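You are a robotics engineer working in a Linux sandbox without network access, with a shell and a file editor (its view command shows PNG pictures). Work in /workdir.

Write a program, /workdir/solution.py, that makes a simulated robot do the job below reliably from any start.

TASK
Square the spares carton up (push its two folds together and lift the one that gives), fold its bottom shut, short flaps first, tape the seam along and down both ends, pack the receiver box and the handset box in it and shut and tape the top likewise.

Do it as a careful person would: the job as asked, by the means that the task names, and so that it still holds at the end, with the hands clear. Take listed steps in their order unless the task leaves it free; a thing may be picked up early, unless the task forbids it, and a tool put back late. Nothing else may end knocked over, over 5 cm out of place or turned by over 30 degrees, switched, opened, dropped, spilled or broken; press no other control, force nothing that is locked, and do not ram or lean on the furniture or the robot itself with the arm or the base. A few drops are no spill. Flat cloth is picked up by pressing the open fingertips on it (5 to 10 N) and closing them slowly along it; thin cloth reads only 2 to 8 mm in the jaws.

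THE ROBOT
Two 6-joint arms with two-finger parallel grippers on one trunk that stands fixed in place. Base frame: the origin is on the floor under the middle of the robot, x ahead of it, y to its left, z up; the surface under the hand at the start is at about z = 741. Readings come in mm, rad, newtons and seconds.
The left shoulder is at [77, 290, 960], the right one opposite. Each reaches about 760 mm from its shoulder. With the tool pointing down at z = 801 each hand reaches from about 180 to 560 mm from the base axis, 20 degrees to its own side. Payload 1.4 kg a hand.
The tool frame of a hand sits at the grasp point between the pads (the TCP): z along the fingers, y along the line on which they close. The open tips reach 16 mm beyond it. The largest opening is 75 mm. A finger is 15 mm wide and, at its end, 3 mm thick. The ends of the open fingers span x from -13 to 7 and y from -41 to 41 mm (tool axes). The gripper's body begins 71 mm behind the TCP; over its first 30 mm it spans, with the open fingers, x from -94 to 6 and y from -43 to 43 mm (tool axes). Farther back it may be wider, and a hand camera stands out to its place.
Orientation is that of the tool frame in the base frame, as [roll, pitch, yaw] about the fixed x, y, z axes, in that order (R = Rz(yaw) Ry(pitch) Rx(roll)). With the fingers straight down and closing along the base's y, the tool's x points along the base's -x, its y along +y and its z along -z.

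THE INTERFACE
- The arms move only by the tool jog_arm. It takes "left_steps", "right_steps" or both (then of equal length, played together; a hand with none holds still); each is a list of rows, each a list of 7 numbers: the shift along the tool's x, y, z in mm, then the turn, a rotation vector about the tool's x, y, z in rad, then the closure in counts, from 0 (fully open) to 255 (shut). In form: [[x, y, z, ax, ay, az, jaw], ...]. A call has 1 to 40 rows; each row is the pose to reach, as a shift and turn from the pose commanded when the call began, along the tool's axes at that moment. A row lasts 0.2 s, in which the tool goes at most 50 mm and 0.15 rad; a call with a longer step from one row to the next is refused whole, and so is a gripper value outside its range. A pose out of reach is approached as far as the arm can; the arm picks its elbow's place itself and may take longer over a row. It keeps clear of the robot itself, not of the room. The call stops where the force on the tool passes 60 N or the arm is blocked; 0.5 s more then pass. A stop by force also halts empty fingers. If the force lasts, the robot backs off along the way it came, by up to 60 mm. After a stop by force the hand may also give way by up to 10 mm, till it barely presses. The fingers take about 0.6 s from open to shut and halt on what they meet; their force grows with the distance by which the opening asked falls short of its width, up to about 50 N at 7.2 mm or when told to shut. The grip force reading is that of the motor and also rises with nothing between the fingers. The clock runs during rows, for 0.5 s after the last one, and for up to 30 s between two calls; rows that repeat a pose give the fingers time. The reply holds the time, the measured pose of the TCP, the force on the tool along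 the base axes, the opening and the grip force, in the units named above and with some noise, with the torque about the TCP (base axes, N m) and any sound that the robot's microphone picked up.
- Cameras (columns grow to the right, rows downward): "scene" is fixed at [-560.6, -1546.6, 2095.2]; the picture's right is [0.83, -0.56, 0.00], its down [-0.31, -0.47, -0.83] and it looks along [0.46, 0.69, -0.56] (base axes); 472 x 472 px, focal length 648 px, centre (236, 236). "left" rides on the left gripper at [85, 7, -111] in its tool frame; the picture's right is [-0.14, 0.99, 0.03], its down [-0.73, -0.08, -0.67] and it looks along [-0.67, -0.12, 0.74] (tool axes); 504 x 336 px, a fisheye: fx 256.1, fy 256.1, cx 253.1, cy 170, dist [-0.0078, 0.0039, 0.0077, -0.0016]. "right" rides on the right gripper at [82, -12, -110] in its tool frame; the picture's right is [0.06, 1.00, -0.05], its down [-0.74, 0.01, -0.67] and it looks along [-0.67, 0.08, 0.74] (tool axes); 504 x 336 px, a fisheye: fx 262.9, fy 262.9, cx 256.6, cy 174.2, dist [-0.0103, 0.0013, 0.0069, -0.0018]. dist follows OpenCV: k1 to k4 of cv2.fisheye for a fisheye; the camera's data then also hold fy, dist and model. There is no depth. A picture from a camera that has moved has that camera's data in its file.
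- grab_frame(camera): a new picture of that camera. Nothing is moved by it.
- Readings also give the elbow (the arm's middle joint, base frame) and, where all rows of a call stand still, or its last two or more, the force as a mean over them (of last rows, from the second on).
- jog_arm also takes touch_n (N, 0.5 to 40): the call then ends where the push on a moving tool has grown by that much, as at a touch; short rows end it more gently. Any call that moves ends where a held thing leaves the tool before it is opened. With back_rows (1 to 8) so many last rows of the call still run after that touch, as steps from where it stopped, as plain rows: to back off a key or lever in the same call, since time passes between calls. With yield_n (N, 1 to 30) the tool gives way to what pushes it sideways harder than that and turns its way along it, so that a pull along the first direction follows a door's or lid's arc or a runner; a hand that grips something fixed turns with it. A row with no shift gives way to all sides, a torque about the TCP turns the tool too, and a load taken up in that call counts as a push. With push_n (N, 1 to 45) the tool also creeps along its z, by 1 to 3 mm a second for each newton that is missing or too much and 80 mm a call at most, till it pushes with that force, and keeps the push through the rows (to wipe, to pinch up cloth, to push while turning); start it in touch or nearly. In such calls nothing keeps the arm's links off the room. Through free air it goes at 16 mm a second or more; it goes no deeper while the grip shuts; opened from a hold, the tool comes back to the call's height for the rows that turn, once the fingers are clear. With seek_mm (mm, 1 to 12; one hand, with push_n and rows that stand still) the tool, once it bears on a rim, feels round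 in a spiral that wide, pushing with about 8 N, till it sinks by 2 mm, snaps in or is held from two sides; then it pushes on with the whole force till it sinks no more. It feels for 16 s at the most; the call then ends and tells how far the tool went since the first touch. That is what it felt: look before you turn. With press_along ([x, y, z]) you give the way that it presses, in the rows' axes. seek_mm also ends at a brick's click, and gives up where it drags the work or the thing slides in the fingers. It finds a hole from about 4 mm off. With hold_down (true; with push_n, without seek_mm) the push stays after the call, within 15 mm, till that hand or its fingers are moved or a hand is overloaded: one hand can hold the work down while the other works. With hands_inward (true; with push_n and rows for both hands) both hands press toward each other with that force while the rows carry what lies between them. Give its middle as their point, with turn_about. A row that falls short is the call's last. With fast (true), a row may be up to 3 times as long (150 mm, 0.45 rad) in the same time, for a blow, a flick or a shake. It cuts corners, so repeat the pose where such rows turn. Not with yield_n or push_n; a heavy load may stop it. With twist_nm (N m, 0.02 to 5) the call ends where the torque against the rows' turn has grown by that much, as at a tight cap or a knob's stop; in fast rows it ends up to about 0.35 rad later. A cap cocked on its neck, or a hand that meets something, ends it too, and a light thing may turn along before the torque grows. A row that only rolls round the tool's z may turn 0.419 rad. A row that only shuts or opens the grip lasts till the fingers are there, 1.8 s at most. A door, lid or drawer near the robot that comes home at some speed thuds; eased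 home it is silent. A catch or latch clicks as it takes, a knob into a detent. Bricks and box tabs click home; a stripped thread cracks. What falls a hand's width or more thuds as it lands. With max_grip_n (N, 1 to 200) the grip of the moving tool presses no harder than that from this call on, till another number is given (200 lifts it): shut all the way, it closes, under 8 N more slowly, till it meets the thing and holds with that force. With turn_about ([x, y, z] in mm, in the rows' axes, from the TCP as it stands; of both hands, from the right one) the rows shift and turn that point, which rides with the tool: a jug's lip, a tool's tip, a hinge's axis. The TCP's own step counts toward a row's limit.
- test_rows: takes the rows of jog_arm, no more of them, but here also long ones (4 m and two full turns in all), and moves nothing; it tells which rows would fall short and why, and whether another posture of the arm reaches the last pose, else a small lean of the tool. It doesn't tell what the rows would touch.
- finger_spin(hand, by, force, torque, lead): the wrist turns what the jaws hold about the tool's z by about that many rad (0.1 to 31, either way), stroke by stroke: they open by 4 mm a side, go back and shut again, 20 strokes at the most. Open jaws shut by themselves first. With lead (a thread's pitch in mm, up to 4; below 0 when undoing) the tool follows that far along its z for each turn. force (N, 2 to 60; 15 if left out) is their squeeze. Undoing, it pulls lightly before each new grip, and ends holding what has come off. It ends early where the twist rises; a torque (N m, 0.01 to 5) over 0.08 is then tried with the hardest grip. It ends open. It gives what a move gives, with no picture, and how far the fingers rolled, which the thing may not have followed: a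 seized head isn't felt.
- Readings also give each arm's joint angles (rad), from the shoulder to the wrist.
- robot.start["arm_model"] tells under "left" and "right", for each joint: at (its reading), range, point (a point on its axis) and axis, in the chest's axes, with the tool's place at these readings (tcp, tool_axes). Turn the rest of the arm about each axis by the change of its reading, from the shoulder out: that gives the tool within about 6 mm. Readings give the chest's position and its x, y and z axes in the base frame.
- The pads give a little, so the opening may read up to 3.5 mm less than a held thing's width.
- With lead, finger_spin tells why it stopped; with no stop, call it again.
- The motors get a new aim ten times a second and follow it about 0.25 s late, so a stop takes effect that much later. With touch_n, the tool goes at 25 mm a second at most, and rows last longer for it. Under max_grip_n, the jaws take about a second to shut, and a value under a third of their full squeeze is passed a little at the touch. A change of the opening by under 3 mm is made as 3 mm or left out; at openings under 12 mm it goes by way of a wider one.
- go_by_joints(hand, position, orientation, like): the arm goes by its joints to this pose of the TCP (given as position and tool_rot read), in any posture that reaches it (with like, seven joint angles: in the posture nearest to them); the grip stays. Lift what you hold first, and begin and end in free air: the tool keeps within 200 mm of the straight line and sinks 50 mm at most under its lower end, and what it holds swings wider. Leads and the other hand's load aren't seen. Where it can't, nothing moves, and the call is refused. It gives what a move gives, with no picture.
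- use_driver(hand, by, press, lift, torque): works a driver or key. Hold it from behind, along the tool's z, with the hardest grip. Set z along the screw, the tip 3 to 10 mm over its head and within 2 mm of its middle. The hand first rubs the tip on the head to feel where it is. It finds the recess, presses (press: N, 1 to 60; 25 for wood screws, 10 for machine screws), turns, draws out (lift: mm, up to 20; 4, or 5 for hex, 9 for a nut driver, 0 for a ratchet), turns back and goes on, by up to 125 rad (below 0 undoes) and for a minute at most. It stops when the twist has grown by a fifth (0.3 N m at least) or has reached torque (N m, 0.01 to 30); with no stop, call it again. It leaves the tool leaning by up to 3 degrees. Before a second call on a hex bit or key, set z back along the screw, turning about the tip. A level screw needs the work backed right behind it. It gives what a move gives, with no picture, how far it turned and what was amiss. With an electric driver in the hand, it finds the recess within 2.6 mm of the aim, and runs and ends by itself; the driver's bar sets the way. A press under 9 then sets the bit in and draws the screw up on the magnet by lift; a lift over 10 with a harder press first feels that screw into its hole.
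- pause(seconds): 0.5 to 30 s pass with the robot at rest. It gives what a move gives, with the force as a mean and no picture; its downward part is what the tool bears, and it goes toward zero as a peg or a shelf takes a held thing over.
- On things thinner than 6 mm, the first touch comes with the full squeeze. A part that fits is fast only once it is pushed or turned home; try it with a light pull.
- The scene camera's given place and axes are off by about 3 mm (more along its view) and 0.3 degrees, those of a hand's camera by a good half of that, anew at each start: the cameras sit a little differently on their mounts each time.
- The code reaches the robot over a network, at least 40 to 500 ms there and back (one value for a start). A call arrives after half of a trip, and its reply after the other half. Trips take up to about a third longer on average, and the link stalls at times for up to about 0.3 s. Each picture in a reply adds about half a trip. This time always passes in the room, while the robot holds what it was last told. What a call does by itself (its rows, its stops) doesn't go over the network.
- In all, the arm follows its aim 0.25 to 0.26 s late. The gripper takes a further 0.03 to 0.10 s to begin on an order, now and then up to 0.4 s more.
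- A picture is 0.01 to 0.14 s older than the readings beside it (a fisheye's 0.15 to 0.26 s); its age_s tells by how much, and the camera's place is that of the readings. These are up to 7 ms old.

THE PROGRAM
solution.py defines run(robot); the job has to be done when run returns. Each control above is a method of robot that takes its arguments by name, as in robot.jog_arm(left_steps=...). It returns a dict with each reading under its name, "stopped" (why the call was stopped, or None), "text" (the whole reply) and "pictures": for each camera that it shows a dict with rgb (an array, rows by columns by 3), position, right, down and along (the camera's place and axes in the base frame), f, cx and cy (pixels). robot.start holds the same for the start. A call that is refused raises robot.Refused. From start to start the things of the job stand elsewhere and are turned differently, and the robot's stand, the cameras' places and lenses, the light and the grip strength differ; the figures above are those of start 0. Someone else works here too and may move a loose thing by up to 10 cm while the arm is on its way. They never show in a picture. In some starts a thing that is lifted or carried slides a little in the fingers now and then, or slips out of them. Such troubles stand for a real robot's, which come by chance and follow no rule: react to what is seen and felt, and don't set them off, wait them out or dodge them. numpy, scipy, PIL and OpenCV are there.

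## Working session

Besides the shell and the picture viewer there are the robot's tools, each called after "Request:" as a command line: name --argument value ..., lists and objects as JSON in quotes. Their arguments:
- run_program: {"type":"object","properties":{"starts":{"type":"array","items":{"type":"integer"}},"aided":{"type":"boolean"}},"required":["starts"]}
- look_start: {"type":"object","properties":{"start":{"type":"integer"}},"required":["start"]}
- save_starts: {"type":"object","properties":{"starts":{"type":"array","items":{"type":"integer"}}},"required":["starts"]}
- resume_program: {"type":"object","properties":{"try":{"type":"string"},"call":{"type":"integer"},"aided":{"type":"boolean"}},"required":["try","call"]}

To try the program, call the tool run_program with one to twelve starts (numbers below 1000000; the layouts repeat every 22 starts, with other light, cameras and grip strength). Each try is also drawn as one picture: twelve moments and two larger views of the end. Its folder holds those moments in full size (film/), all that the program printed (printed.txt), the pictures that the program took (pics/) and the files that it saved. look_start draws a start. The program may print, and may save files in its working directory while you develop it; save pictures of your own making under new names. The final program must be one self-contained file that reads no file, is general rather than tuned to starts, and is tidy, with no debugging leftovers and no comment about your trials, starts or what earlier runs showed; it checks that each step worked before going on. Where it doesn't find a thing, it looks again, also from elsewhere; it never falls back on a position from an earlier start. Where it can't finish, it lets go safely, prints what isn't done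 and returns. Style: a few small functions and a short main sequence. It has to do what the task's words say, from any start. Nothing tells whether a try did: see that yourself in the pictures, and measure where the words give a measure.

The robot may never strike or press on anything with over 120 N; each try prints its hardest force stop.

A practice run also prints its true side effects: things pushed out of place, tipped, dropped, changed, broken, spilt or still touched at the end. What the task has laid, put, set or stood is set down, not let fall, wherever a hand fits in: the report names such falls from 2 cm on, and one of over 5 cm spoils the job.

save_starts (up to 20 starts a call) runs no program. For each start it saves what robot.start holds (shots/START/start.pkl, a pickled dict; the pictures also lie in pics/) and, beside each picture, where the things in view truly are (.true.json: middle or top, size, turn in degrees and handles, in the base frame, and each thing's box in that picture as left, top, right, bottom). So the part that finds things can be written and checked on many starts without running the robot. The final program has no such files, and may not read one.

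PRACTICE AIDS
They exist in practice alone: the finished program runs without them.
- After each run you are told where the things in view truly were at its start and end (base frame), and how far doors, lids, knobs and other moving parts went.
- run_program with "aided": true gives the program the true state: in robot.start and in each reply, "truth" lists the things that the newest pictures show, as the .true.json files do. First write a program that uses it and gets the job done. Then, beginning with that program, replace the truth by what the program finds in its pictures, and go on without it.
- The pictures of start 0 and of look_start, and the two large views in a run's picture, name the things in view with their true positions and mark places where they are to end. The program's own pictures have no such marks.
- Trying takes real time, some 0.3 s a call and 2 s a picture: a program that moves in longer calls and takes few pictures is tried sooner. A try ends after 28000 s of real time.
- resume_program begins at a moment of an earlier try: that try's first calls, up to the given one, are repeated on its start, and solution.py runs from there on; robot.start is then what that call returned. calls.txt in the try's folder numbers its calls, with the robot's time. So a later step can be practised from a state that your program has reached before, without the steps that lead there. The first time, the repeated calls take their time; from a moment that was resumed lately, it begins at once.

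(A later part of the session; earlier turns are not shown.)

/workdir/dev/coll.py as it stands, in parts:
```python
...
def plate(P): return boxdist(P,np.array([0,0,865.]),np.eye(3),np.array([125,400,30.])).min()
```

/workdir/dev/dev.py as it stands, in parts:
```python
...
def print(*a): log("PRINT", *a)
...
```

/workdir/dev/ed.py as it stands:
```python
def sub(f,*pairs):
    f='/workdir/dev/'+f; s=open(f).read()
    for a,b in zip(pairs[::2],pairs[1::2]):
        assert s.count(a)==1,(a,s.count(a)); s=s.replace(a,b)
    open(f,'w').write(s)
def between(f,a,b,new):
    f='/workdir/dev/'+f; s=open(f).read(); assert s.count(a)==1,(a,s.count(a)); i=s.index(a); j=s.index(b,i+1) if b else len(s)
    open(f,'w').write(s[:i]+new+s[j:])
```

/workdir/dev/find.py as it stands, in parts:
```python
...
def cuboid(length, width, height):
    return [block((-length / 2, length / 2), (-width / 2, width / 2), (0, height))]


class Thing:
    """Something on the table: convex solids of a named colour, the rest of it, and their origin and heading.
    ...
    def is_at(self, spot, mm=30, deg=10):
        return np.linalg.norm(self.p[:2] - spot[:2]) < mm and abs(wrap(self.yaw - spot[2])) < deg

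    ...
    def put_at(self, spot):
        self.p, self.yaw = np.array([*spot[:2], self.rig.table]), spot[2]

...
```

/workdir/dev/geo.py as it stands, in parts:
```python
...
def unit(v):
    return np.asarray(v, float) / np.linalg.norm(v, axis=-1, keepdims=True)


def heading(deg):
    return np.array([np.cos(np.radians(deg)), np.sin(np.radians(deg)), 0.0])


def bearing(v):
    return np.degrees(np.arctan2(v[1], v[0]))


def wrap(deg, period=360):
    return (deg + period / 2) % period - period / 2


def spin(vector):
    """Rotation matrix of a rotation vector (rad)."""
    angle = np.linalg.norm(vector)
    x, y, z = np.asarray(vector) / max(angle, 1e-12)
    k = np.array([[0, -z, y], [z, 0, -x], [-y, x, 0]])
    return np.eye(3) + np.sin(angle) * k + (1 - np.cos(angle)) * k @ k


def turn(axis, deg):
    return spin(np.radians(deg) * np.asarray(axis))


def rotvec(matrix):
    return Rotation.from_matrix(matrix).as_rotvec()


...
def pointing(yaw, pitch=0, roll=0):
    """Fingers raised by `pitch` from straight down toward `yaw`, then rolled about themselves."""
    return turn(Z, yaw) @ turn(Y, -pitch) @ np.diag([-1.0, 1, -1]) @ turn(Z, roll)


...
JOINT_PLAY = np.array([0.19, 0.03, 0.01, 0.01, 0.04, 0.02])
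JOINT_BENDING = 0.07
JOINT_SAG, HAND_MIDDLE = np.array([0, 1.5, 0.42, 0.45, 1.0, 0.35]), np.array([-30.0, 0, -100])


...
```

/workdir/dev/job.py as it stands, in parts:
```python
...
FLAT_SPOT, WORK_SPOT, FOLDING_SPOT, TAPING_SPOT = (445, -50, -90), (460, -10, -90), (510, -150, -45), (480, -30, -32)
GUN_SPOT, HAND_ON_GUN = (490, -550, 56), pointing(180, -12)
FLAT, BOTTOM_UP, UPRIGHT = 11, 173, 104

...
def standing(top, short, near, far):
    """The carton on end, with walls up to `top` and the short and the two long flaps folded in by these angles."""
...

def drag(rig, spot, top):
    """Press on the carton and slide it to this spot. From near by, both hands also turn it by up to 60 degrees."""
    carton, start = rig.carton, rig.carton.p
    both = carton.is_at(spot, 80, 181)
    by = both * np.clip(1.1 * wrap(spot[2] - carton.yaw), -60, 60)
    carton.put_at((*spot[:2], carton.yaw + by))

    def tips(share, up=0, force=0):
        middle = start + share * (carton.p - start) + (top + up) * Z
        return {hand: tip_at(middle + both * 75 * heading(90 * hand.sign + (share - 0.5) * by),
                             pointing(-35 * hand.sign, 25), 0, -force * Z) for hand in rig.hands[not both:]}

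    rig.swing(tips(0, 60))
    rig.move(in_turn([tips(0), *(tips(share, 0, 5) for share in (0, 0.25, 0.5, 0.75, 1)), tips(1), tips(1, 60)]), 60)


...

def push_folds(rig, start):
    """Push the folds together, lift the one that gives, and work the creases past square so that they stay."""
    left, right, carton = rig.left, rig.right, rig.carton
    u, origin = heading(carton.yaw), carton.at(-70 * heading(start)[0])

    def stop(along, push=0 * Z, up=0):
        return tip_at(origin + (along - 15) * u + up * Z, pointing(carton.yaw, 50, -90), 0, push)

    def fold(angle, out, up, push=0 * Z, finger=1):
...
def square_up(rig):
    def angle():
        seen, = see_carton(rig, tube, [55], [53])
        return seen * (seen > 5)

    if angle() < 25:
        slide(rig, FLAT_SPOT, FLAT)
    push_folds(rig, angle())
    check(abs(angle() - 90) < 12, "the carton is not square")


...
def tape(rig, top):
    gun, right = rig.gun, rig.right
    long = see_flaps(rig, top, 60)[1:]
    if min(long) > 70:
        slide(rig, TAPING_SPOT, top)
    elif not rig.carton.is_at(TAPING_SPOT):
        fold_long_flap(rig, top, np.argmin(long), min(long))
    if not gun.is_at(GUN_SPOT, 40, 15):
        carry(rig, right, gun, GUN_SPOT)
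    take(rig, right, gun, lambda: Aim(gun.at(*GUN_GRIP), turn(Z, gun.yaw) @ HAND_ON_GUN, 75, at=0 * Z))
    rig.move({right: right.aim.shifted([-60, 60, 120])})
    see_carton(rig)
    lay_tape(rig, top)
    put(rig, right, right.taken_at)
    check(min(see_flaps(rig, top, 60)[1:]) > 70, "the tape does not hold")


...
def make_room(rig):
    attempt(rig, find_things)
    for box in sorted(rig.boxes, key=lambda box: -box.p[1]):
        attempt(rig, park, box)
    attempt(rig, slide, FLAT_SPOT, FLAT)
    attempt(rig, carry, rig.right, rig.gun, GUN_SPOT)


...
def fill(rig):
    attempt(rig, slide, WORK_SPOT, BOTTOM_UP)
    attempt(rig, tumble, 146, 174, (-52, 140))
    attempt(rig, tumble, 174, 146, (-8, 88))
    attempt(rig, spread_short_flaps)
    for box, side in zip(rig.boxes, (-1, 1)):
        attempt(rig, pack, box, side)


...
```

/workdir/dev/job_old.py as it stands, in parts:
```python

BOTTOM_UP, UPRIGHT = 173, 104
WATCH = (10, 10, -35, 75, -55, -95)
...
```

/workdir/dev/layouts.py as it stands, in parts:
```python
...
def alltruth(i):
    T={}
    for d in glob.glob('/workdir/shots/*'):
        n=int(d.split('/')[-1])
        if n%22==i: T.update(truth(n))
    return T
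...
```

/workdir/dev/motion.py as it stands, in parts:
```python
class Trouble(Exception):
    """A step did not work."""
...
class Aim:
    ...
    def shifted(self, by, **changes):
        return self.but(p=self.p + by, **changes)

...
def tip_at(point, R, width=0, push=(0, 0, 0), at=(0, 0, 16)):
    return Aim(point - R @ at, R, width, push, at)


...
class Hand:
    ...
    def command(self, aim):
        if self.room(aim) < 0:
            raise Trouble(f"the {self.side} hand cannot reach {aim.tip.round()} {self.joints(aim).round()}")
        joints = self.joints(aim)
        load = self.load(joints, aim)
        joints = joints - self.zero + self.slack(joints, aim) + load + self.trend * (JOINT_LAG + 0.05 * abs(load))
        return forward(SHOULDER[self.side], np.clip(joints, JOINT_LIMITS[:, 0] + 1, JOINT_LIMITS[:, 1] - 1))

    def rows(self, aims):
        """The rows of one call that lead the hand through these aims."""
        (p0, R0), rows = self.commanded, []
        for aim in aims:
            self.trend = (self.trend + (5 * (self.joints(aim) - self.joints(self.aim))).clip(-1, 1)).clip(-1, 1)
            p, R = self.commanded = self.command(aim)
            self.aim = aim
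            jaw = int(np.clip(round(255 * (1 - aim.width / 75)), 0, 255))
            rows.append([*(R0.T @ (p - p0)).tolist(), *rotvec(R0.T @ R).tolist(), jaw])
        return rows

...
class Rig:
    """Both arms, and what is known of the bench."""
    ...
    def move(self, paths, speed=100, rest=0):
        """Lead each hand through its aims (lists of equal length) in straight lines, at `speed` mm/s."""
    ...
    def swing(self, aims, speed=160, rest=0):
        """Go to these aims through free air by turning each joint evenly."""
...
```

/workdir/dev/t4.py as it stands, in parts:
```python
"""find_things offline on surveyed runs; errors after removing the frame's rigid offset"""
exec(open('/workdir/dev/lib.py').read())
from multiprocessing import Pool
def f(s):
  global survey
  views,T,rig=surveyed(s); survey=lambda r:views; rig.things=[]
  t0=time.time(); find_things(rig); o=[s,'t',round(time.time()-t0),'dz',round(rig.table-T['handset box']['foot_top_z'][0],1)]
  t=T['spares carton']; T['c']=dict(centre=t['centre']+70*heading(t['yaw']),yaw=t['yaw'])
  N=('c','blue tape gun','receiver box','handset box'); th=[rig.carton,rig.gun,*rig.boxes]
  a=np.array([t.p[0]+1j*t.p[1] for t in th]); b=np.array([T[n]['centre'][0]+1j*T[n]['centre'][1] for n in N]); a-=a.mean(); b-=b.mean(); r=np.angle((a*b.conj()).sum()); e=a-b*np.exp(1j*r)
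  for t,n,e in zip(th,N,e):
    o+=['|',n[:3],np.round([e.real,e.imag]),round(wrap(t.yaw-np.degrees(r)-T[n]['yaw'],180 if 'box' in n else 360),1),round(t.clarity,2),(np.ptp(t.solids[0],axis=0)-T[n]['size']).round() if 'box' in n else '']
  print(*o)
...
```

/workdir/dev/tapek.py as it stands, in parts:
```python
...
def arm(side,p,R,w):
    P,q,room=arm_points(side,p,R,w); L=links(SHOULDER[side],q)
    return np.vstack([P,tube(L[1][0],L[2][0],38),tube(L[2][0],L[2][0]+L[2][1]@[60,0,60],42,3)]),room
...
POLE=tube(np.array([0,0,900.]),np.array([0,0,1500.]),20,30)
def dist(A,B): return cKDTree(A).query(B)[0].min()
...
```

```bash
cd /workdir/dev && python3 - <<'E'
from ed import *
between('job.py',"def drag(rig, spot, top):","def push_folds",'''def astride_corner(hand, corner, poses):
    """Aims that keep this corner between the open fingers as the carton goes through these poses, if within reach."""
    flat = corner[2] < 60
    for pitch, roll in itertools.product(sorted(range(-30, 31, 10), key=abs), (0, 180)) if flat else [(55, 0)]:
        way = []
        for x, y, yaw in poses:
            inward = heading(yaw + bearing(-np.sign(corner)))
            point = [x, y, hand.rig.table + (1 if flat else 95)] + turn(Z, yaw) @ corner * (X + Y)
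            way.append(tip_at(point + 32 * inward, pointing(bearing(inward), pitch, roll), 75, 1.5 * inward))
        if min(map(hand.room, way)) > 6:
            before, after = (aim.shifted(-20 * unit(aim.push), push=0 * Z) for aim in (way[0], way[-1]))
            return [before.shifted((60 if flat else 110) * Z), before, *way, after, after.shifted(110 * Z)]


def shove(rig, spot):
    """Slide the carton toward the spot by two opposite corners, or else by the one that a hand reaches."""
    carton = rig.carton
    start, size = np.r_[carton.p[:2], carton.yaw], np.vstack(carton.solids).max(0)
    by = np.r_[spot[:2] - start[:2], wrap(spot[2] - start[2])]
    behind = rig.right if by[1] > 0 else rig.left
    plans = [(rig.hands, by * (1, 1, share)) for share in (1, 0.5)]
    plans += [([behind], by * (X + Y) * 0.5), (rig.hands, by * (1, 1, 0.25))]
    for (hands, step), side in itertools.product(plans, (1, -1)):
        poses, corner = np.linspace(start, start + step, 6), size * (1, side, 1)
        leftward = np.array([heading(yaw + bearing(corner))[1] for yaw in poses[:, 2]])
        ways = {hand: astride_corner(hand, corner * [*[hand.sign * np.sign(leftward[0])] * 2, 1], poses) for hand in hands}
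        if all(ways.values()) and abs(leftward).min() > 0.5:
            rig.swing({hand: ways[hand][0] for hand in hands})
            rig.move(ways, 70)
            return carton.put_at(poses[-1])
    raise Trouble("the carton is out of reach")


def slide(rig, spot):
    for _ in range(8):
        see_carton(rig)
        if rig.carton.is_at(spot):
            return
        shove(rig, spot)
    raise Trouble("the carton does not slide")


''')
s=open('job.py').read()
s=s.replace("slide(rig, FLAT_SPOT, FLAT)","slide(rig, FLAT_SPOT)").replace("slide(rig, TAPING_SPOT, top)","slide(rig, TAPING_SPOT)").replace("slide, FLAT_SPOT, FLAT)","slide, FLAT_SPOT)").replace("slide, WORK_SPOT, BOTTOM_UP)","slide, WORK_SPOT)").replace("FLAT, BOTTOM_UP, UPRIGHT = 11, 173, 104","BOTTOM_UP, UPRIGHT = 173, 104")
open('job.py','w').write(s)
sub('motion.py','''            p, R = self.commanded = self.command(aim)
            self.aim = aim
''','''            (p, R), (to_p, to_R), self.aim = self.commanded, self.command(aim), aim
            step = np.array([to_p - p, rotvec(R.T @ to_R)])
            step /= max(1, *np.linalg.norm(step, axis=1) / ROW_LIMITS)
            p, R = self.commanded = p + step[0], R @ spin(step[1])
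''')
sub('geo.py','JOINT_BENDING = 0.07\n','JOINT_BENDING = 0.07\nROW_LIMITS = 48, 0.14\n')
E
cat > t7.py <<'E'
"""shove plans on all layouts (+ random ones)"""
exec(open('/workdir/dev/lib.py').read())
from cam import start; from layouts import alltruth
from tapek import arm,plate,dist,POLE
class Fake: start=start(18)
rig=Rig(Fake()); rig.table=738; c=rig.carton=Thing(rig,'c','card',cuboid(340,241,9))
def see_carton(r): pass
def mv(ways,s):
    global last
    last=(list(ways),c.p.copy(),c.yaw,ways); o='+'.join(h.side[0]+'%.0f'%np.degrees(np.arccos(-w[2].R[2,2])) for h,w in ways.items())
    P={h:[arm(h.side,a.p,a.R,75)[0] for a in map(h.eased,w)] for h,w in ways.items()}
    if len(ways)==2: o+=' d%.0f'%min(dist(a,b) for a,b in zip(*P.values()))
    pl=min(plate(a) for p in P.values() for a in p)
    out.append(o+(' PLATE%.0f'%pl if pl<15 else ''))
rig.swing=lambda *a:None; rig.move=mv; _s=shove
def shove(rig,spot):
    _s(rig,spot); hs,p,yaw,ways=last
    if len(hs)==1:
        w=ways[hs[0]]; pin=w[2].tip+40*unit(w[2].push); d=(w[-3].tip-w[2].tip)/20
        for _ in range(20):
            r=(pin-p)*(X+Y); om=np.cross(r,d)[2]/(115**2+r@r); p=p+d-om*np.cross(Z,r); yaw+=np.degrees(om); pin=pin+d
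        c.put_at((*p[:2],yaw))
    out.append(str([int(v) for v in (*c.p[:2],wrap(c.yaw))]))
L=[(423,-109,179) if s==2 else (*(t['centre']+70*heading(t['yaw']))[:2],t['yaw']) for s in range(22) for t in [alltruth(s).get('spares carton')]]
g=np.random.default_rng(0); L+=[tuple(g.uniform([370,-330,-180],[540,-30,180])) for _ in range(60)]
for s,spot in enumerate(L):
    out=[]; c.put_at(spot)
    try: slide(rig,FLAT_SPOT); ok=1
    except Trouble as t: out.append('!!'+str(t)); ok=0
    if s<22 or not ok: print(s,[int(v) for v in spot],*[o for o in out if o!='[445, -50, -90]'][-7:])
out=[]; c.solids=standing(173,90,90,90); c.put_at(TAPING_SPOT); slide(rig,WORK_SPOT); print(out)
E
python3 t7.py
```

```text
0 [507, -140, -50] l0+r0 d129
1 [478, -117, -137] l10+r0 d146
2 [423, -109, 179] r0 [445, -57, 173] r0 [444, -55, 174] r0 [443, -53, 174] !!the carton does not slide
3 [482, -315, -101] l20+r10 d161
4 [369, -172, -82] l0+r0 d111 PLATE12
5 [534, -321, -98] l30+r30 d155
6 [489, -326, -92] l30+r20 d149
7 [385, -146, -94] l0+r0 d111
8 [453, -273, -98] l10+r0 d145
9 [475, -150, -69] l0+r20 d89
10 [494, -261, -87] l20+r20 d143
11 [475, -200, -122] l10+r0 d146
12 [498, -160, -111] l0+r0 d113
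13 [487, -251, 25] r0 [501, -185, 4] l10+r30 d58 [445, -50, -42] l0+r0 d129
14 [403, -144, -108] l0+r0 d113
15 [465, -252, -76] l10+r20 d87
16 [440, -144, -26] l0+r0 d124
17 [430, -171, -122] l0+r0 d113
18 [404, -156, -86] l0+r0 d111
19 [449, -50, -74] l0+r20 d89
20 [507, -176, -78] l0+r30 d88
21 [475, -223, -85] l10+r10 d130
22 [478, -249, -165] r10 [443, -73, 177] r0 [447, -67, 175] r0 [448, -62, 173] !!the carton does not slide
23 [372, -86, 148] r0 [441, -58, 174] r0 [441, -56, 175] r0 [443, -54, 175] !!the carton does not slide
25 [528, -85, -179] r0 [447, -50, 170] r0 [446, -49, 170] l0 [445, -49, 170] !!the carton does not slide
26 [515, -319, 82] l0 [445, -50, -176] l0 [445, -50, -176] l0 [445, -50, -176] !!the carton does not slide
27 [399, -71, 14] r0 [433, -47, 20] l0 [437, -47, 19] l0 [439, -47, 18] !!the carton is out of reach
28 [420, -203, -169] r0 [440, -67, 174] r0 [440, -62, 176] r0 [443, -58, 175] !!the carton does not slide
29 [391, -128, 52] r0 [431, -53, 76] r0 [434, -53, 78] r0 [436, -52, 79] !!the carton does not slide
30 [474, -214, 178] r0 [446, -68, 173] r0 [443, -62, 175] r0 [445, -59, 173] !!the carton does not slide
31 [536, -124, 54] r0 [464, -67, 6] r0 [459, -65, 3] l0+r30 d88 [445, -50, -43] !!the carton does not slide
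34 [452, -63, 156] r0 [444, -50, 156] r0 [444, -50, 157] r0 [444, -50, 157] !!the carton does not slide
38 [384, -80, 103] r0 [432, -52, 127] r0 [435, -51, 129] r0 [437, -51, 130] !!the carton does not slide
41 [505, -260, -161] r10 [444, -74, 177] r0 [447, -68, 174] r0 [448, -63, 172] !!the carton does not slide
42 [438, -270, -147] r10 [446, -71, 175] r0 [448, -66, 172] r0 [444, -60, 174] !!the carton does not slide
43 [468, -240, 61] r0 [452, -53, 50] r0 [450, -52, 49] r0 [449, -51, 48] !!the carton does not slide
45 [387, -141, 153] r0 [444, -62, 173] r0 [442, -58, 175] r0 [444, -56, 174] !!the carton does not slide
47 [442, -143, 178] r0 [443, -61, 174] r0 [445, -58, 173] r0 [444, -55, 174] !!the carton does not slide
48 [531, -191, 92] l0 [445, -50, -177] l0 [445, -50, -177] l0 [445, -50, -177] !!the carton does not slide
49 [454, -171, 102] r0 [436, -54, 129] r0 [438, -52, 130] r0 [439, -51, 131] !!the carton does not slide
50 [440, -109, 76] r0 [439, -53, 86] r0 [440, -52, 87] r0 [441, -51, 88] !!the carton does not slide
51 [528, -295, 82] l0 [445, -50, -179] l0 [445, -50, -179] l0 [445, -50, -179] !!the carton does not slide
52 [527, -39, -174] l0 [491, -33, -169] !!the carton is out of reach
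53 [516, -35, 164] l0 [465, -31, -178] l0 [459, -33, -175] l0 [454, -36, -172] !!the carton is out of reach
54 [395, -38, 140] r0 [434, -52, 140] r0 [436, -52, 142] r0 [438, -52, 143] !!the carton does not slide
57 [461, -197, 155] r0 [447, -66, 172] r0 [444, -60, 173] r0 [443, -57, 174] !!the carton does not slide
58 [376, -110, 41] r0 [430, -51, 65] r0 [433, -50, 66] r0 [435, -50, 68] !!the carton does not slide
59 [374, -114, -174] r0 [445, -53, 179] r0 [445, -52, 179] r0 [445, -52, 178] !!the carton does not slide
60 [498, -176, 154] r0 [439, -58, 170] r0 [440, -56, 171] r0 [441, -55, 172] !!the carton does not slide
62 [428, -200, 167] r10 [443, -68, 175] r0 [446, -63, 173] r0 [443, -59, 175] !!the carton does not slide
64 [520, -262, -135] r0 [448, -70, 168] r0 [444, -62, 169] r0 [442, -58, 171] !!the carton does not slide
67 [440, -84, 45] r0 [445, -50, 43] r0 [445, -50, 43] r0 [445, -50, 43] !!the carton does not slide
70 [439, -57, -164] r0 [445, -50, -164] r0 [445, -50, -164] r0 [445, -50, -164] !!the carton does not slide
71 [509, -205, 118] r0 [446, -54, 114] r20 [445, -53, 114] r0 [445, -51, 114] !!the carton does not slide
73 [480, -247, 72] r0 [441, -54, 80] r0 [441, -52, 81] r0 [442, -51, 81] !!the carton does not slide
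74 [530, -291, 131] r20 [448, -54, 113] r20 [446, -52, 114] r20 [445, -51, 114] !!the carton does not slide
76 [453, -37, 99] l0 [447, -47, 105] l0 [447, -47, 106] l0 [446, -48, 106] !!the carton does not slide
77 [422, -249, 130] r0 [427, -68, 170] r0 [431, -64, 173] r0 [434, -62, 175] !!the carton does not slide
80 [519, -86, 60] r0 [462, -58, 25] r0 [458, -57, 23] r0 [455, -56, 21] !!the carton does not slide
81 [532, -52, 89] l0 [445, -50, -178] l0 [445, -50, -178] l0 [445, -50, -178] !!the carton does not slideTraceback (most recent call last):
  File "/workdir/dev/t7.py", line 31, in <module>
    out=[]; c.solids=standing(173,90,90,90); c.put_at(TAPING_SPOT); slide(rig,WORK_SPOT); print(out)
                                                                    ~~~~~^^^^^^^^^^^^^^^
  File "/workdir/dev/job.py", line 90, in slide
    raise Trouble("the carton does not slide")
Trouble: the carton does not slide
```

```bash
cd /workdir; wc dev/*.py; cat dev/geo.py dev/motion.py
```

```text
    70    229   4172 dev/ba.py
    25    107   1656 dev/ba2.py
    14     67   1488 dev/ba3.py
    15     76   1526 dev/ba4.py
    17    102   1543 dev/ba5.py
    38    143   2889 dev/ba6.py
    17     75   1662 dev/ba7.py
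    19     91   1924 dev/ba8.py
    26    142   2275 dev/ba9.py
   128    415   6469 dev/base0.py
    13     30    566 dev/build.py
    33     80   1755 dev/cam.py
    30    109   1540 dev/camerr.py
    32    102   1624 dev/coll.py
   118    804   6615 dev/dev.py
    42    170   2406 dev/dry.py
     8     25    383 dev/ed.py
   206   1355  10662 dev/find.py
    48    201   2850 dev/genposes.py
   101    510   3648 dev/geo.py
     8     26    473 dev/gun0.py
    23     85   1122 dev/gunk.py
    85    483   3778 dev/handle.py
   399   2369  18023 dev/job.py
   280   1881  13969 dev/job_old.py
    39     99   1698 dev/kin.py
    30    101   1557 dev/layouts.py
    33    150   1987 dev/lib.py
     8     25    601 dev/m.py
     2      8     77 dev/m_all.py
     6    126   1179 dev/m_cal.py
    20     60   1095 dev/m_long.py
    24     40   1381 dev/m_square.py
    20     44   1182 dev/m_tumble.py
   178    947   8118 dev/motion.py
   135    716   6132 dev/motion_old.py
    10     45    783 dev/plot.py
   153    984   7654 dev/see.py
    23     84    940 dev/sheet.py
    18     72   1456 dev/t1.py
    16     71   1369 dev/t2.py
    19     58    804 dev/t3.py
    14     71   1028 dev/t4.py
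     8     42    510 dev/t5.py
    34    165   1807 dev/t6.py
    31    158   1787 dev/t7.py
    31    123   1930 dev/tapek.py
    61    133   3531 dev/x1.py
     7     38    467 dev/zoom.py
  2715  14037 144091 total
import contextlib
import itertools

import cv2
import numpy as np
from scipy.optimize import differential_evolution
from scipy.sparse import coo_matrix
from scipy.sparse.csgraph import connected_components
from scipy.spatial.transform import Rotation

X, Y, Z = np.eye(3)


def unit(v):
    return np.asarray(v, float) / np.linalg.norm(v, axis=-1, keepdims=True)


def heading(deg):
    return np.array([np.cos(np.radians(deg)), np.sin(np.radians(deg)), 0.0])


def bearing(v):
    return np.degrees(np.arctan2(v[1], v[0]))


def wrap(deg, period=360):
    return (deg + period / 2) % period - period / 2


def spin(vector):
    """Rotation matrix of a rotation vector (rad)."""
    angle = np.linalg.norm(vector)
    x, y, z = np.asarray(vector) / max(angle, 1e-12)
    k = np.array([[0, -z, y], [z, 0, -x], [-y, x, 0]])
    return np.eye(3) + np.sin(angle) * k + (1 - np.cos(angle)) * k @ k


def turn(axis, deg):
    return spin(np.radians(deg) * np.asarray(axis))


def rotvec(matrix):
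    return Rotation.from_matrix(matrix).as_rotvec()


def tool_axes(fingers, closing):
    """Tool orientation with z along `fingers` and y as near to `closing` as can be."""
    z = unit(fingers)
    x = unit(np.cross(closing, z))
    return np.c_[x, np.cross(z, x), z]


def pointing(yaw, pitch=0, roll=0):
    """Fingers raised by `pitch` from straight down toward `yaw`, then rolled about themselves."""
    return turn(Z, yaw) @ turn(Y, -pitch) @ np.diag([-1.0, 1, -1]) @ turn(Z, roll)


SHOULDER = {"left": (np.array([60.0, 300, 960]), np.eye(3)), "right": (np.array([60.0, -300, 960]), np.eye(3))}
UPPER_ARM, FOREARM, WRIST_LINK = np.array([0, 0, 264.0]), np.array([245.0, 0, 60]), 74.0
WRIST_IN_TOOL = np.array([-44.0, 0, -166.3])
TOOL_ON_FLANGE = np.array([[0, 0, 1.0], [0, 1, 0], [-1, 0, 0]])
JOINT_LIMITS = np.array([[-140, 140], [-88, 118], [-70, 85], [-88, 88], [-88, 88], [-118, 118]])
JOINT_AXES = (Z, Y, Y, Y, Z, X)
JOINT_STIFFNESS = np.array([80e3, 80e3, 80e3, 10e3, 10e3, 10e3])
JOINT_LAG = np.array([0.22, 0.55, 0.5, 0.45, 0.4, 0.3])
JOINT_PLAY = np.array([0.19, 0.03, 0.01, 0.01, 0.04, 0.02])
JOINT_BENDING = 0.07
ROW_LIMITS = 48, 0.14
JOINT_SAG, HAND_MIDDLE = np.array([0, 1.5, 0.42, 0.45, 1.0, 0.35]), np.array([-30.0, 0, -100])


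def links(shoulder, joints):
    """Origins and orientations of the six links at these joint angles (deg)."""
    offsets = (0 * X, 20 * X, UPPER_ARM, FOREARM, WRIST_LINK * X, 0 * X)
    (p, R), out = shoulder, []
    for offset, axis, angle in zip(offsets, JOINT_AXES, joints):
        p, R = p + R @ offset, R @ turn(axis, angle)
        out.append((p, R))
    return out


def forward(shoulder, joints):
    p, R = links(shoulder, joints)[-1]
    R = R @ TOOL_ON_FLANGE
    return p - R @ WRIST_IN_TOOL, R


def inverse(shoulder, p, R):
    """Joint angles (deg) for a tool pose, and by how much (mm) it is out of reach."""
    wrist = (p + R @ WRIST_IN_TOOL - shoulder[0]) @ shoulder[1]
    swing = bearing(wrist)
    M = turn(Z, -swing) @ shoulder[1].T @ R @ TOOL_ON_FLANGE.T
    pitch = np.arctan2(-M[2, 0], M[0, 0])
    yaw, roll = np.arcsin(np.clip(M[1, 0], -1, 1)), np.arctan2(-M[1, 2], M[1, 1])
    out = np.hypot(*wrist[:2]) - 20 - WRIST_LINK * np.cos(pitch)
    up = wrist[2] + WRIST_LINK * np.sin(pitch)
    a, b, c = UPPER_ARM[2], np.linalg.norm(FOREARM), np.hypot(out, up)
    bend = np.arccos(np.clip((c * c - a * a - b * b) / (2 * a * b), -1, 1))
    lift = np.arctan2(out, up) - np.arctan2(b * np.sin(bend), a + b * np.cos(bend))
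    elbow = bend - np.arctan2(FOREARM[0], FOREARM[2])
    return np.r_[swing, np.degrees([lift, elbow, pitch - lift - elbow, yaw, roll])], max(0, c - a - b)


class Trouble(Exception):
    """A step did not work."""


def check(holds, trouble):
    if not holds:
        raise Trouble(trouble)


class Aim:
    """Where a hand is to be, how wide its jaws are, and with what force it pushes at a point of the tool."""

    def __init__(self, p, R, width, push=(0, 0, 0), at=(0, 0, 16)):
        self.p, self.R, self.width = np.array(p, float), R, width
        self.push, self.at = np.array(push, float), np.array(at, float)

    def but(self, **changes):
        return Aim(**{**vars(self), **changes})

    def shifted(self, by, **changes):
        return self.but(p=self.p + by, **changes)

    def toward(self, other, share):
        R = self.R @ spin(share * rotvec(self.R.T @ other.R))
        tip = self.p + self.R @ other.at
        return tip_at(tip + share * (other.tip - tip), R, self.width + share * (other.width - self.width),
                      self.push + share * (other.push - self.push), other.at)

    @property
    def tip(self):
        return self.p + self.R @ self.at


def tip_at(point, R, width=0, push=(0, 0, 0), at=(0, 0, 16)):
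    return Aim(point - R @ at, R, width, push, at)


def give(shoulder, joints, point, force):
    """How far (deg) the soft joints must be led ahead for the arm to exert this force at this point."""
    frames = links(shoulder, joints)
    axes = np.array([R @ axis for (_, R), axis in zip(frames, JOINT_AXES)])
    moments = np.cross(point - np.array([p for p, _ in frames]), force)
    return np.degrees((axes * moments).sum(1) / JOINT_STIFFNESS)


class Hand:
    """One arm. Aims are true poses: the errors of the joints' readings are allowed for here."""

    def __init__(self, rig, side):
        self.rig, self.side, self.sign = rig, side, 1 if side == "left" else -1
        self.shoulder = SHOULDER[side]
        self.zero, self.mount, self.trend = np.zeros(6), np.zeros(6), np.zeros(6)
        self.weight, self.weight_at, self.taken_at = 0.0, np.zeros(3), None
        self.commanded = self.reading()
        self.aim = Aim(*self.commanded, self.width())

    def reading(self):
        state = self.rig.state
        R = Rotation.from_euler("xyz", state[self.side + "_tool_rot"]).as_matrix()
        return np.array(state[self.side + "_position"]), R

    def width(self):
        return self.rig.state[self.side + "_grip_width"]

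    def joints(self, aim):
        return inverse(self.shoulder, aim.p, aim.R)[0]

    def room(self, aim):
        """The least room (deg) that the joints have to their limits at this aim."""
        joints, beyond = inverse(self.shoulder, aim.p, aim.R)
        return ((joints - self.zero - JOINT_LIMITS.T) * [[1], [-1]]).min() - beyond

    def load(self, joints, aim):
        return (give(self.shoulder, joints, aim.tip, aim.push)
                + give(self.shoulder, joints, aim.p + aim.R @ self.weight_at, self.weight * Z))

    def slack(self, joints, aim):
        """By how much (deg) bending and play keep the joints behind their motors."""
        sag = JOINT_SAG * give(self.shoulder, joints, aim.p + aim.R @ HAND_MIDDLE, Z)
        return sag + JOINT_BENDING * self.load(joints, aim) + JOINT_PLAY * self.trend

    def true_joints(self, p, R):
        """The joint angles that go with a reading of the tool's pose."""
        joints = inverse(SHOULDER[self.side], p, R)[0] + self.zero
        return joints - self.slack(joints, self.aim.but(p=p, R=R))

    def joints_now(self):
        return self.true_joints(*self.reading())

    def now(self):
        p, R = forward(self.shoulder, self.joints_now())
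        return self.aim.but(p=p, R=R)

    def off(self):
        return np.linalg.norm(self.now().tip - self.aim.tip)

    def eased(self, aim, room=4):
        """The aim, leant about its tip by as little as gives the joints this much room."""
        for _ in range(30):
            if self.room(aim) >= room:
                break
            leans = [turn(unit(np.subtract(axis, 1)), 2) @ aim.R for axis in np.ndindex(3, 3, 3) if axis != (1, 1, 1)]
            aim = max((aim.but(p=aim.tip - R @ aim.at, R=R) for R in leans), key=self.room)
        return aim

    def command(self, aim):
        if self.room(aim) < 0:
            raise Trouble(f"the {self.side} hand cannot reach {aim.tip.round()} {self.joints(aim).round()}")
        joints = self.joints(aim)
        load = self.load(joints, aim)
        joints = joints - self.zero + self.slack(joints, aim) + load + self.trend * (JOINT_LAG + 0.05 * abs(load))
        return forward(SHOULDER[self.side], np.clip(joints, JOINT_LIMITS[:, 0] + 1, JOINT_LIMITS[:, 1] - 1))

    def rows(self, aims):
        """The rows of one call that lead the hand through these aims."""
        (p0, R0), rows = self.commanded, []
        for aim in aims:
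            self.trend = (self.trend + (5 * (self.joints(aim) - self.joints(self.aim))).clip(-1, 1)).clip(-1, 1)
            (p, R), (to_p, to_R), self.aim = self.commanded, self.command(aim), aim
            step = np.array([to_p - p, rotvec(R.T @ to_R)])
            step /= max(1, *np.linalg.norm(step, axis=1) / ROW_LIMITS)
            p, R = self.commanded = p + step[0], R @ spin(step[1])
            jaw = int(np.clip(round(255 * (1 - aim.width / 75)), 0, 255))
            rows.append([*(R0.T @ (p - p0)).tolist(), *rotvec(R0.T @ R).tolist(), jaw])
        return rows

    def anchor(self):
        """Command the pose that the hand has, so that the rows have a known origin."""
        self.aim = self.now().but(push=0 * Z)
        p, R = self.commanded = self.reading()
        self.rig.state = self.rig.robot.go_by_joints(
            hand=self.side, position=p.tolist(), orientation=Rotation.from_matrix(R).as_euler("xyz").tolist())


class Rig:
    """Both arms, and what is known of the bench."""

    def __init__(self, robot):
        self.robot, self.state, self.heard, self.things = robot, robot.start, "", []
        self.hands = self.left, self.right = Hand(self, "left"), Hand(self, "right")

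    def play(self, tracks, **options):
        """Send one row for each aim of the tracks, which are of equal length."""
        for first in range(0, len(next(iter(tracks.values()))), 40):
            rows = {hand.side + "_steps": hand.rows(aims[first:first + 40]) for hand, aims in tracks.items()}
            self.state = self.robot.jog_arm(**rows, **options)
            self.heard += self.state["text"].partition("heard:")[2].partition("\n")[0]
            if self.state["stopped"] or "short" in self.state["text"]:
                for hand in tracks:
                    hand.anchor()
                raise Trouble("a move was stopped")

    def move(self, paths, speed=100, rest=0):
        """Lead each hand through its aims (lists of equal length) in straight lines, at `speed` mm/s."""
        paths = {hand: [hand.aim, *map(hand.eased, np.ravel(way))] for hand, way in paths.items()}
        tracks = {hand: [] for hand in paths}
        for leg in range(1, len(next(iter(paths.values())))):
            count = 1
            for hand, way in paths.items():
                (p0, R0), (p1, R1) = hand.command(way[leg - 1]), hand.command(way[leg])
                length = max(np.linalg.norm(p1 - p0), 280 * np.linalg.norm(rotvec(R0.T @ R1)))
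                count = max(count, int(np.ceil(length / min(0.2 * speed, 32))))
            for hand, way in paths.items():
                tracks[hand] += [hand.eased(way[leg - 1].toward(way[leg], (i + 1) / count), 0) for i in range(count)]
        self.play({hand: track + track[-1:] * rest for hand, track in tracks.items()})

    def swing(self, aims, speed=160, rest=0):
        """Go to these aims through free air by turning each joint evenly."""
        paths = {hand: [] for hand in aims}
        for hand, aim in aims.items():
            start, end = hand.joints(hand.aim), hand.joints(hand.eased(aim))
            for share in (0.25, 0.5, 0.75):
                p, R = forward(hand.shoulder, start + share * (end - start))
                paths[hand].append(hand.aim.toward(aim, share).but(p=p, R=R))
            paths[hand].append(aim)
        self.move(paths, speed, rest)
```

```bash
cd /workdir; cat dev/handle.py
```

```text
def grips(hand, thing, spot):
    """Aims for one and the same grip on the thing where it is and at this spot, with the hand as upright as can be."""
    def at(x, y, yaw, half, lean):
        p = [x, y, hand.rig.table] + turn(Z, yaw) @ thing.grip
        for tilt in sorted(range(-50, 51, 5), key=abs):
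            aim = Aim(p, turn(heading(yaw), tilt) @ pointing(yaw, lean, half), 75, at=0 * Z)
            if hand.room(aim.shifted(30 * Z)) > 6:
                return abs(tilt) + abs(lean) / 4, aim
        return 999, None

    ends, leans = ([0], (10, 20, 30)) if thing is hand.rig.gun else ([0, 180], range(-40, 41, 10))
    options = [(*at(*thing.p[:2], thing.yaw, half, lean), *at(*spot[:2], spot[2] + end, half, lean))
               for half in (0, 180) for end in ends for lean in leans]
    aims = min(options, key=lambda option: sum(option[::2]))[1::2]
    check(all(aims), f"the {thing.name} is out of reach")
    return aims


def grasp(rig, hand, force):
    rig.play({hand: [hand.aim.but(width=0)] * 6}, max_grip_n=force)


def take(rig, hand, thing, grip):
    """Look at the thing from close by, and lift it by the aim that `grip` then gives."""
    rig.swing({hand: grip().shifted(140 * Z)}, rest=2)
    check(thing.locate([View(hand)]) is not None, f"the {thing.name} is not where it was")
    aim = grip()
    rig.move({hand: [aim.shifted(45 * Z), aim]})
    check(hand.off() < 12, f"the fingers do not get round the {thing.name}")
    grasp(rig, hand, thing.force)
    check(abs(hand.width() - np.ptp(thing.solids[0][:, 1])) < 12, f"the {thing.name} is not in the fingers")
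    hand.weight, hand.weight_at, hand.taken_at = thing.weight, (thing.at(z=25) - aim.p) @ aim.R, aim
    rig.move({hand: hand.aim.shifted(70 * Z)})


def put(rig, hand, aim):
    """Set what the hand holds down by this aim."""
    rig.swing({hand: aim.shifted(max(70, hand.aim.p[2] - aim.p[2] - 100) * Z, width=0)})
    rig.move({hand: [aim.shifted(45 * Z, width=0), aim.shifted(-2 * Z, width=0)]})
    hand.weight = 0
    rig.move({hand: aim}, rest=3)
    rig.move({hand: [aim.shifted(45 * Z), aim.shifted(140 * Z)]})


def carry(rig, hand, thing, spot):
    if not thing.is_at(spot, 20):
        take(rig, hand, thing, lambda: grips(hand, thing, spot)[0])
        put(rig, hand, grips(hand, thing, spot)[1])
        thing.put_at(spot)
        check(thing.locate([View(hand)]) is not None, f"the {thing.name} is not where it was put")


def park(rig, box):
    """Put the box on a free part of the table, to the left of the work."""
    free = cv2.morphologyEx(np.uint8(rig.top), cv2.MORPH_CLOSE, np.ones((5, 5)))
    for other in set(rig.things) - {box}:
        free[other.covers(25)] = 0
    fits = cv2.filter2D(1 - np.float32(free), -1, footprint(box.solids, 0)) < 0.5
    check(fits.any(), "there is no room on the table")
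    spot = min(BENCH[fits], key=lambda p: np.linalg.norm(p - [420, 350, 0]) + 10 * max(0, 320 - p[1]))
    carry(rig, rig.left, box, (*spot[:2], 0))


def let_go(rig):
    """Take the hands off the work, and put back what they carry."""
    for hand in rig.hands:
        hand.weight *= hand.width() > 8
        aim = hand.now().but(push=0 * Z, width=0 if hand.weight else max(hand.width(), 20))
        rig.move({hand: aim}, rest=2)
        aim = aim.shifted(aim.R @ (-30 * Z) * (not hand.weight))
        rig.move({hand: [aim, aim.shifted(max(0, rig.table + 270 - aim.tip[2]) * Z)]})
    for hand in rig.hands:
        if hand.weight:
            put(rig, hand, hand.taken_at)


def look_round(rig):
    """Find the tape gun and the boxes anew, wherever they have got to."""
    views = look(rig, SURVEY[::-1])
    for thing in rig.things[1:]:
        if thing.locate(views) is None:
            thing.search(views)
            thing.locate(views)
```

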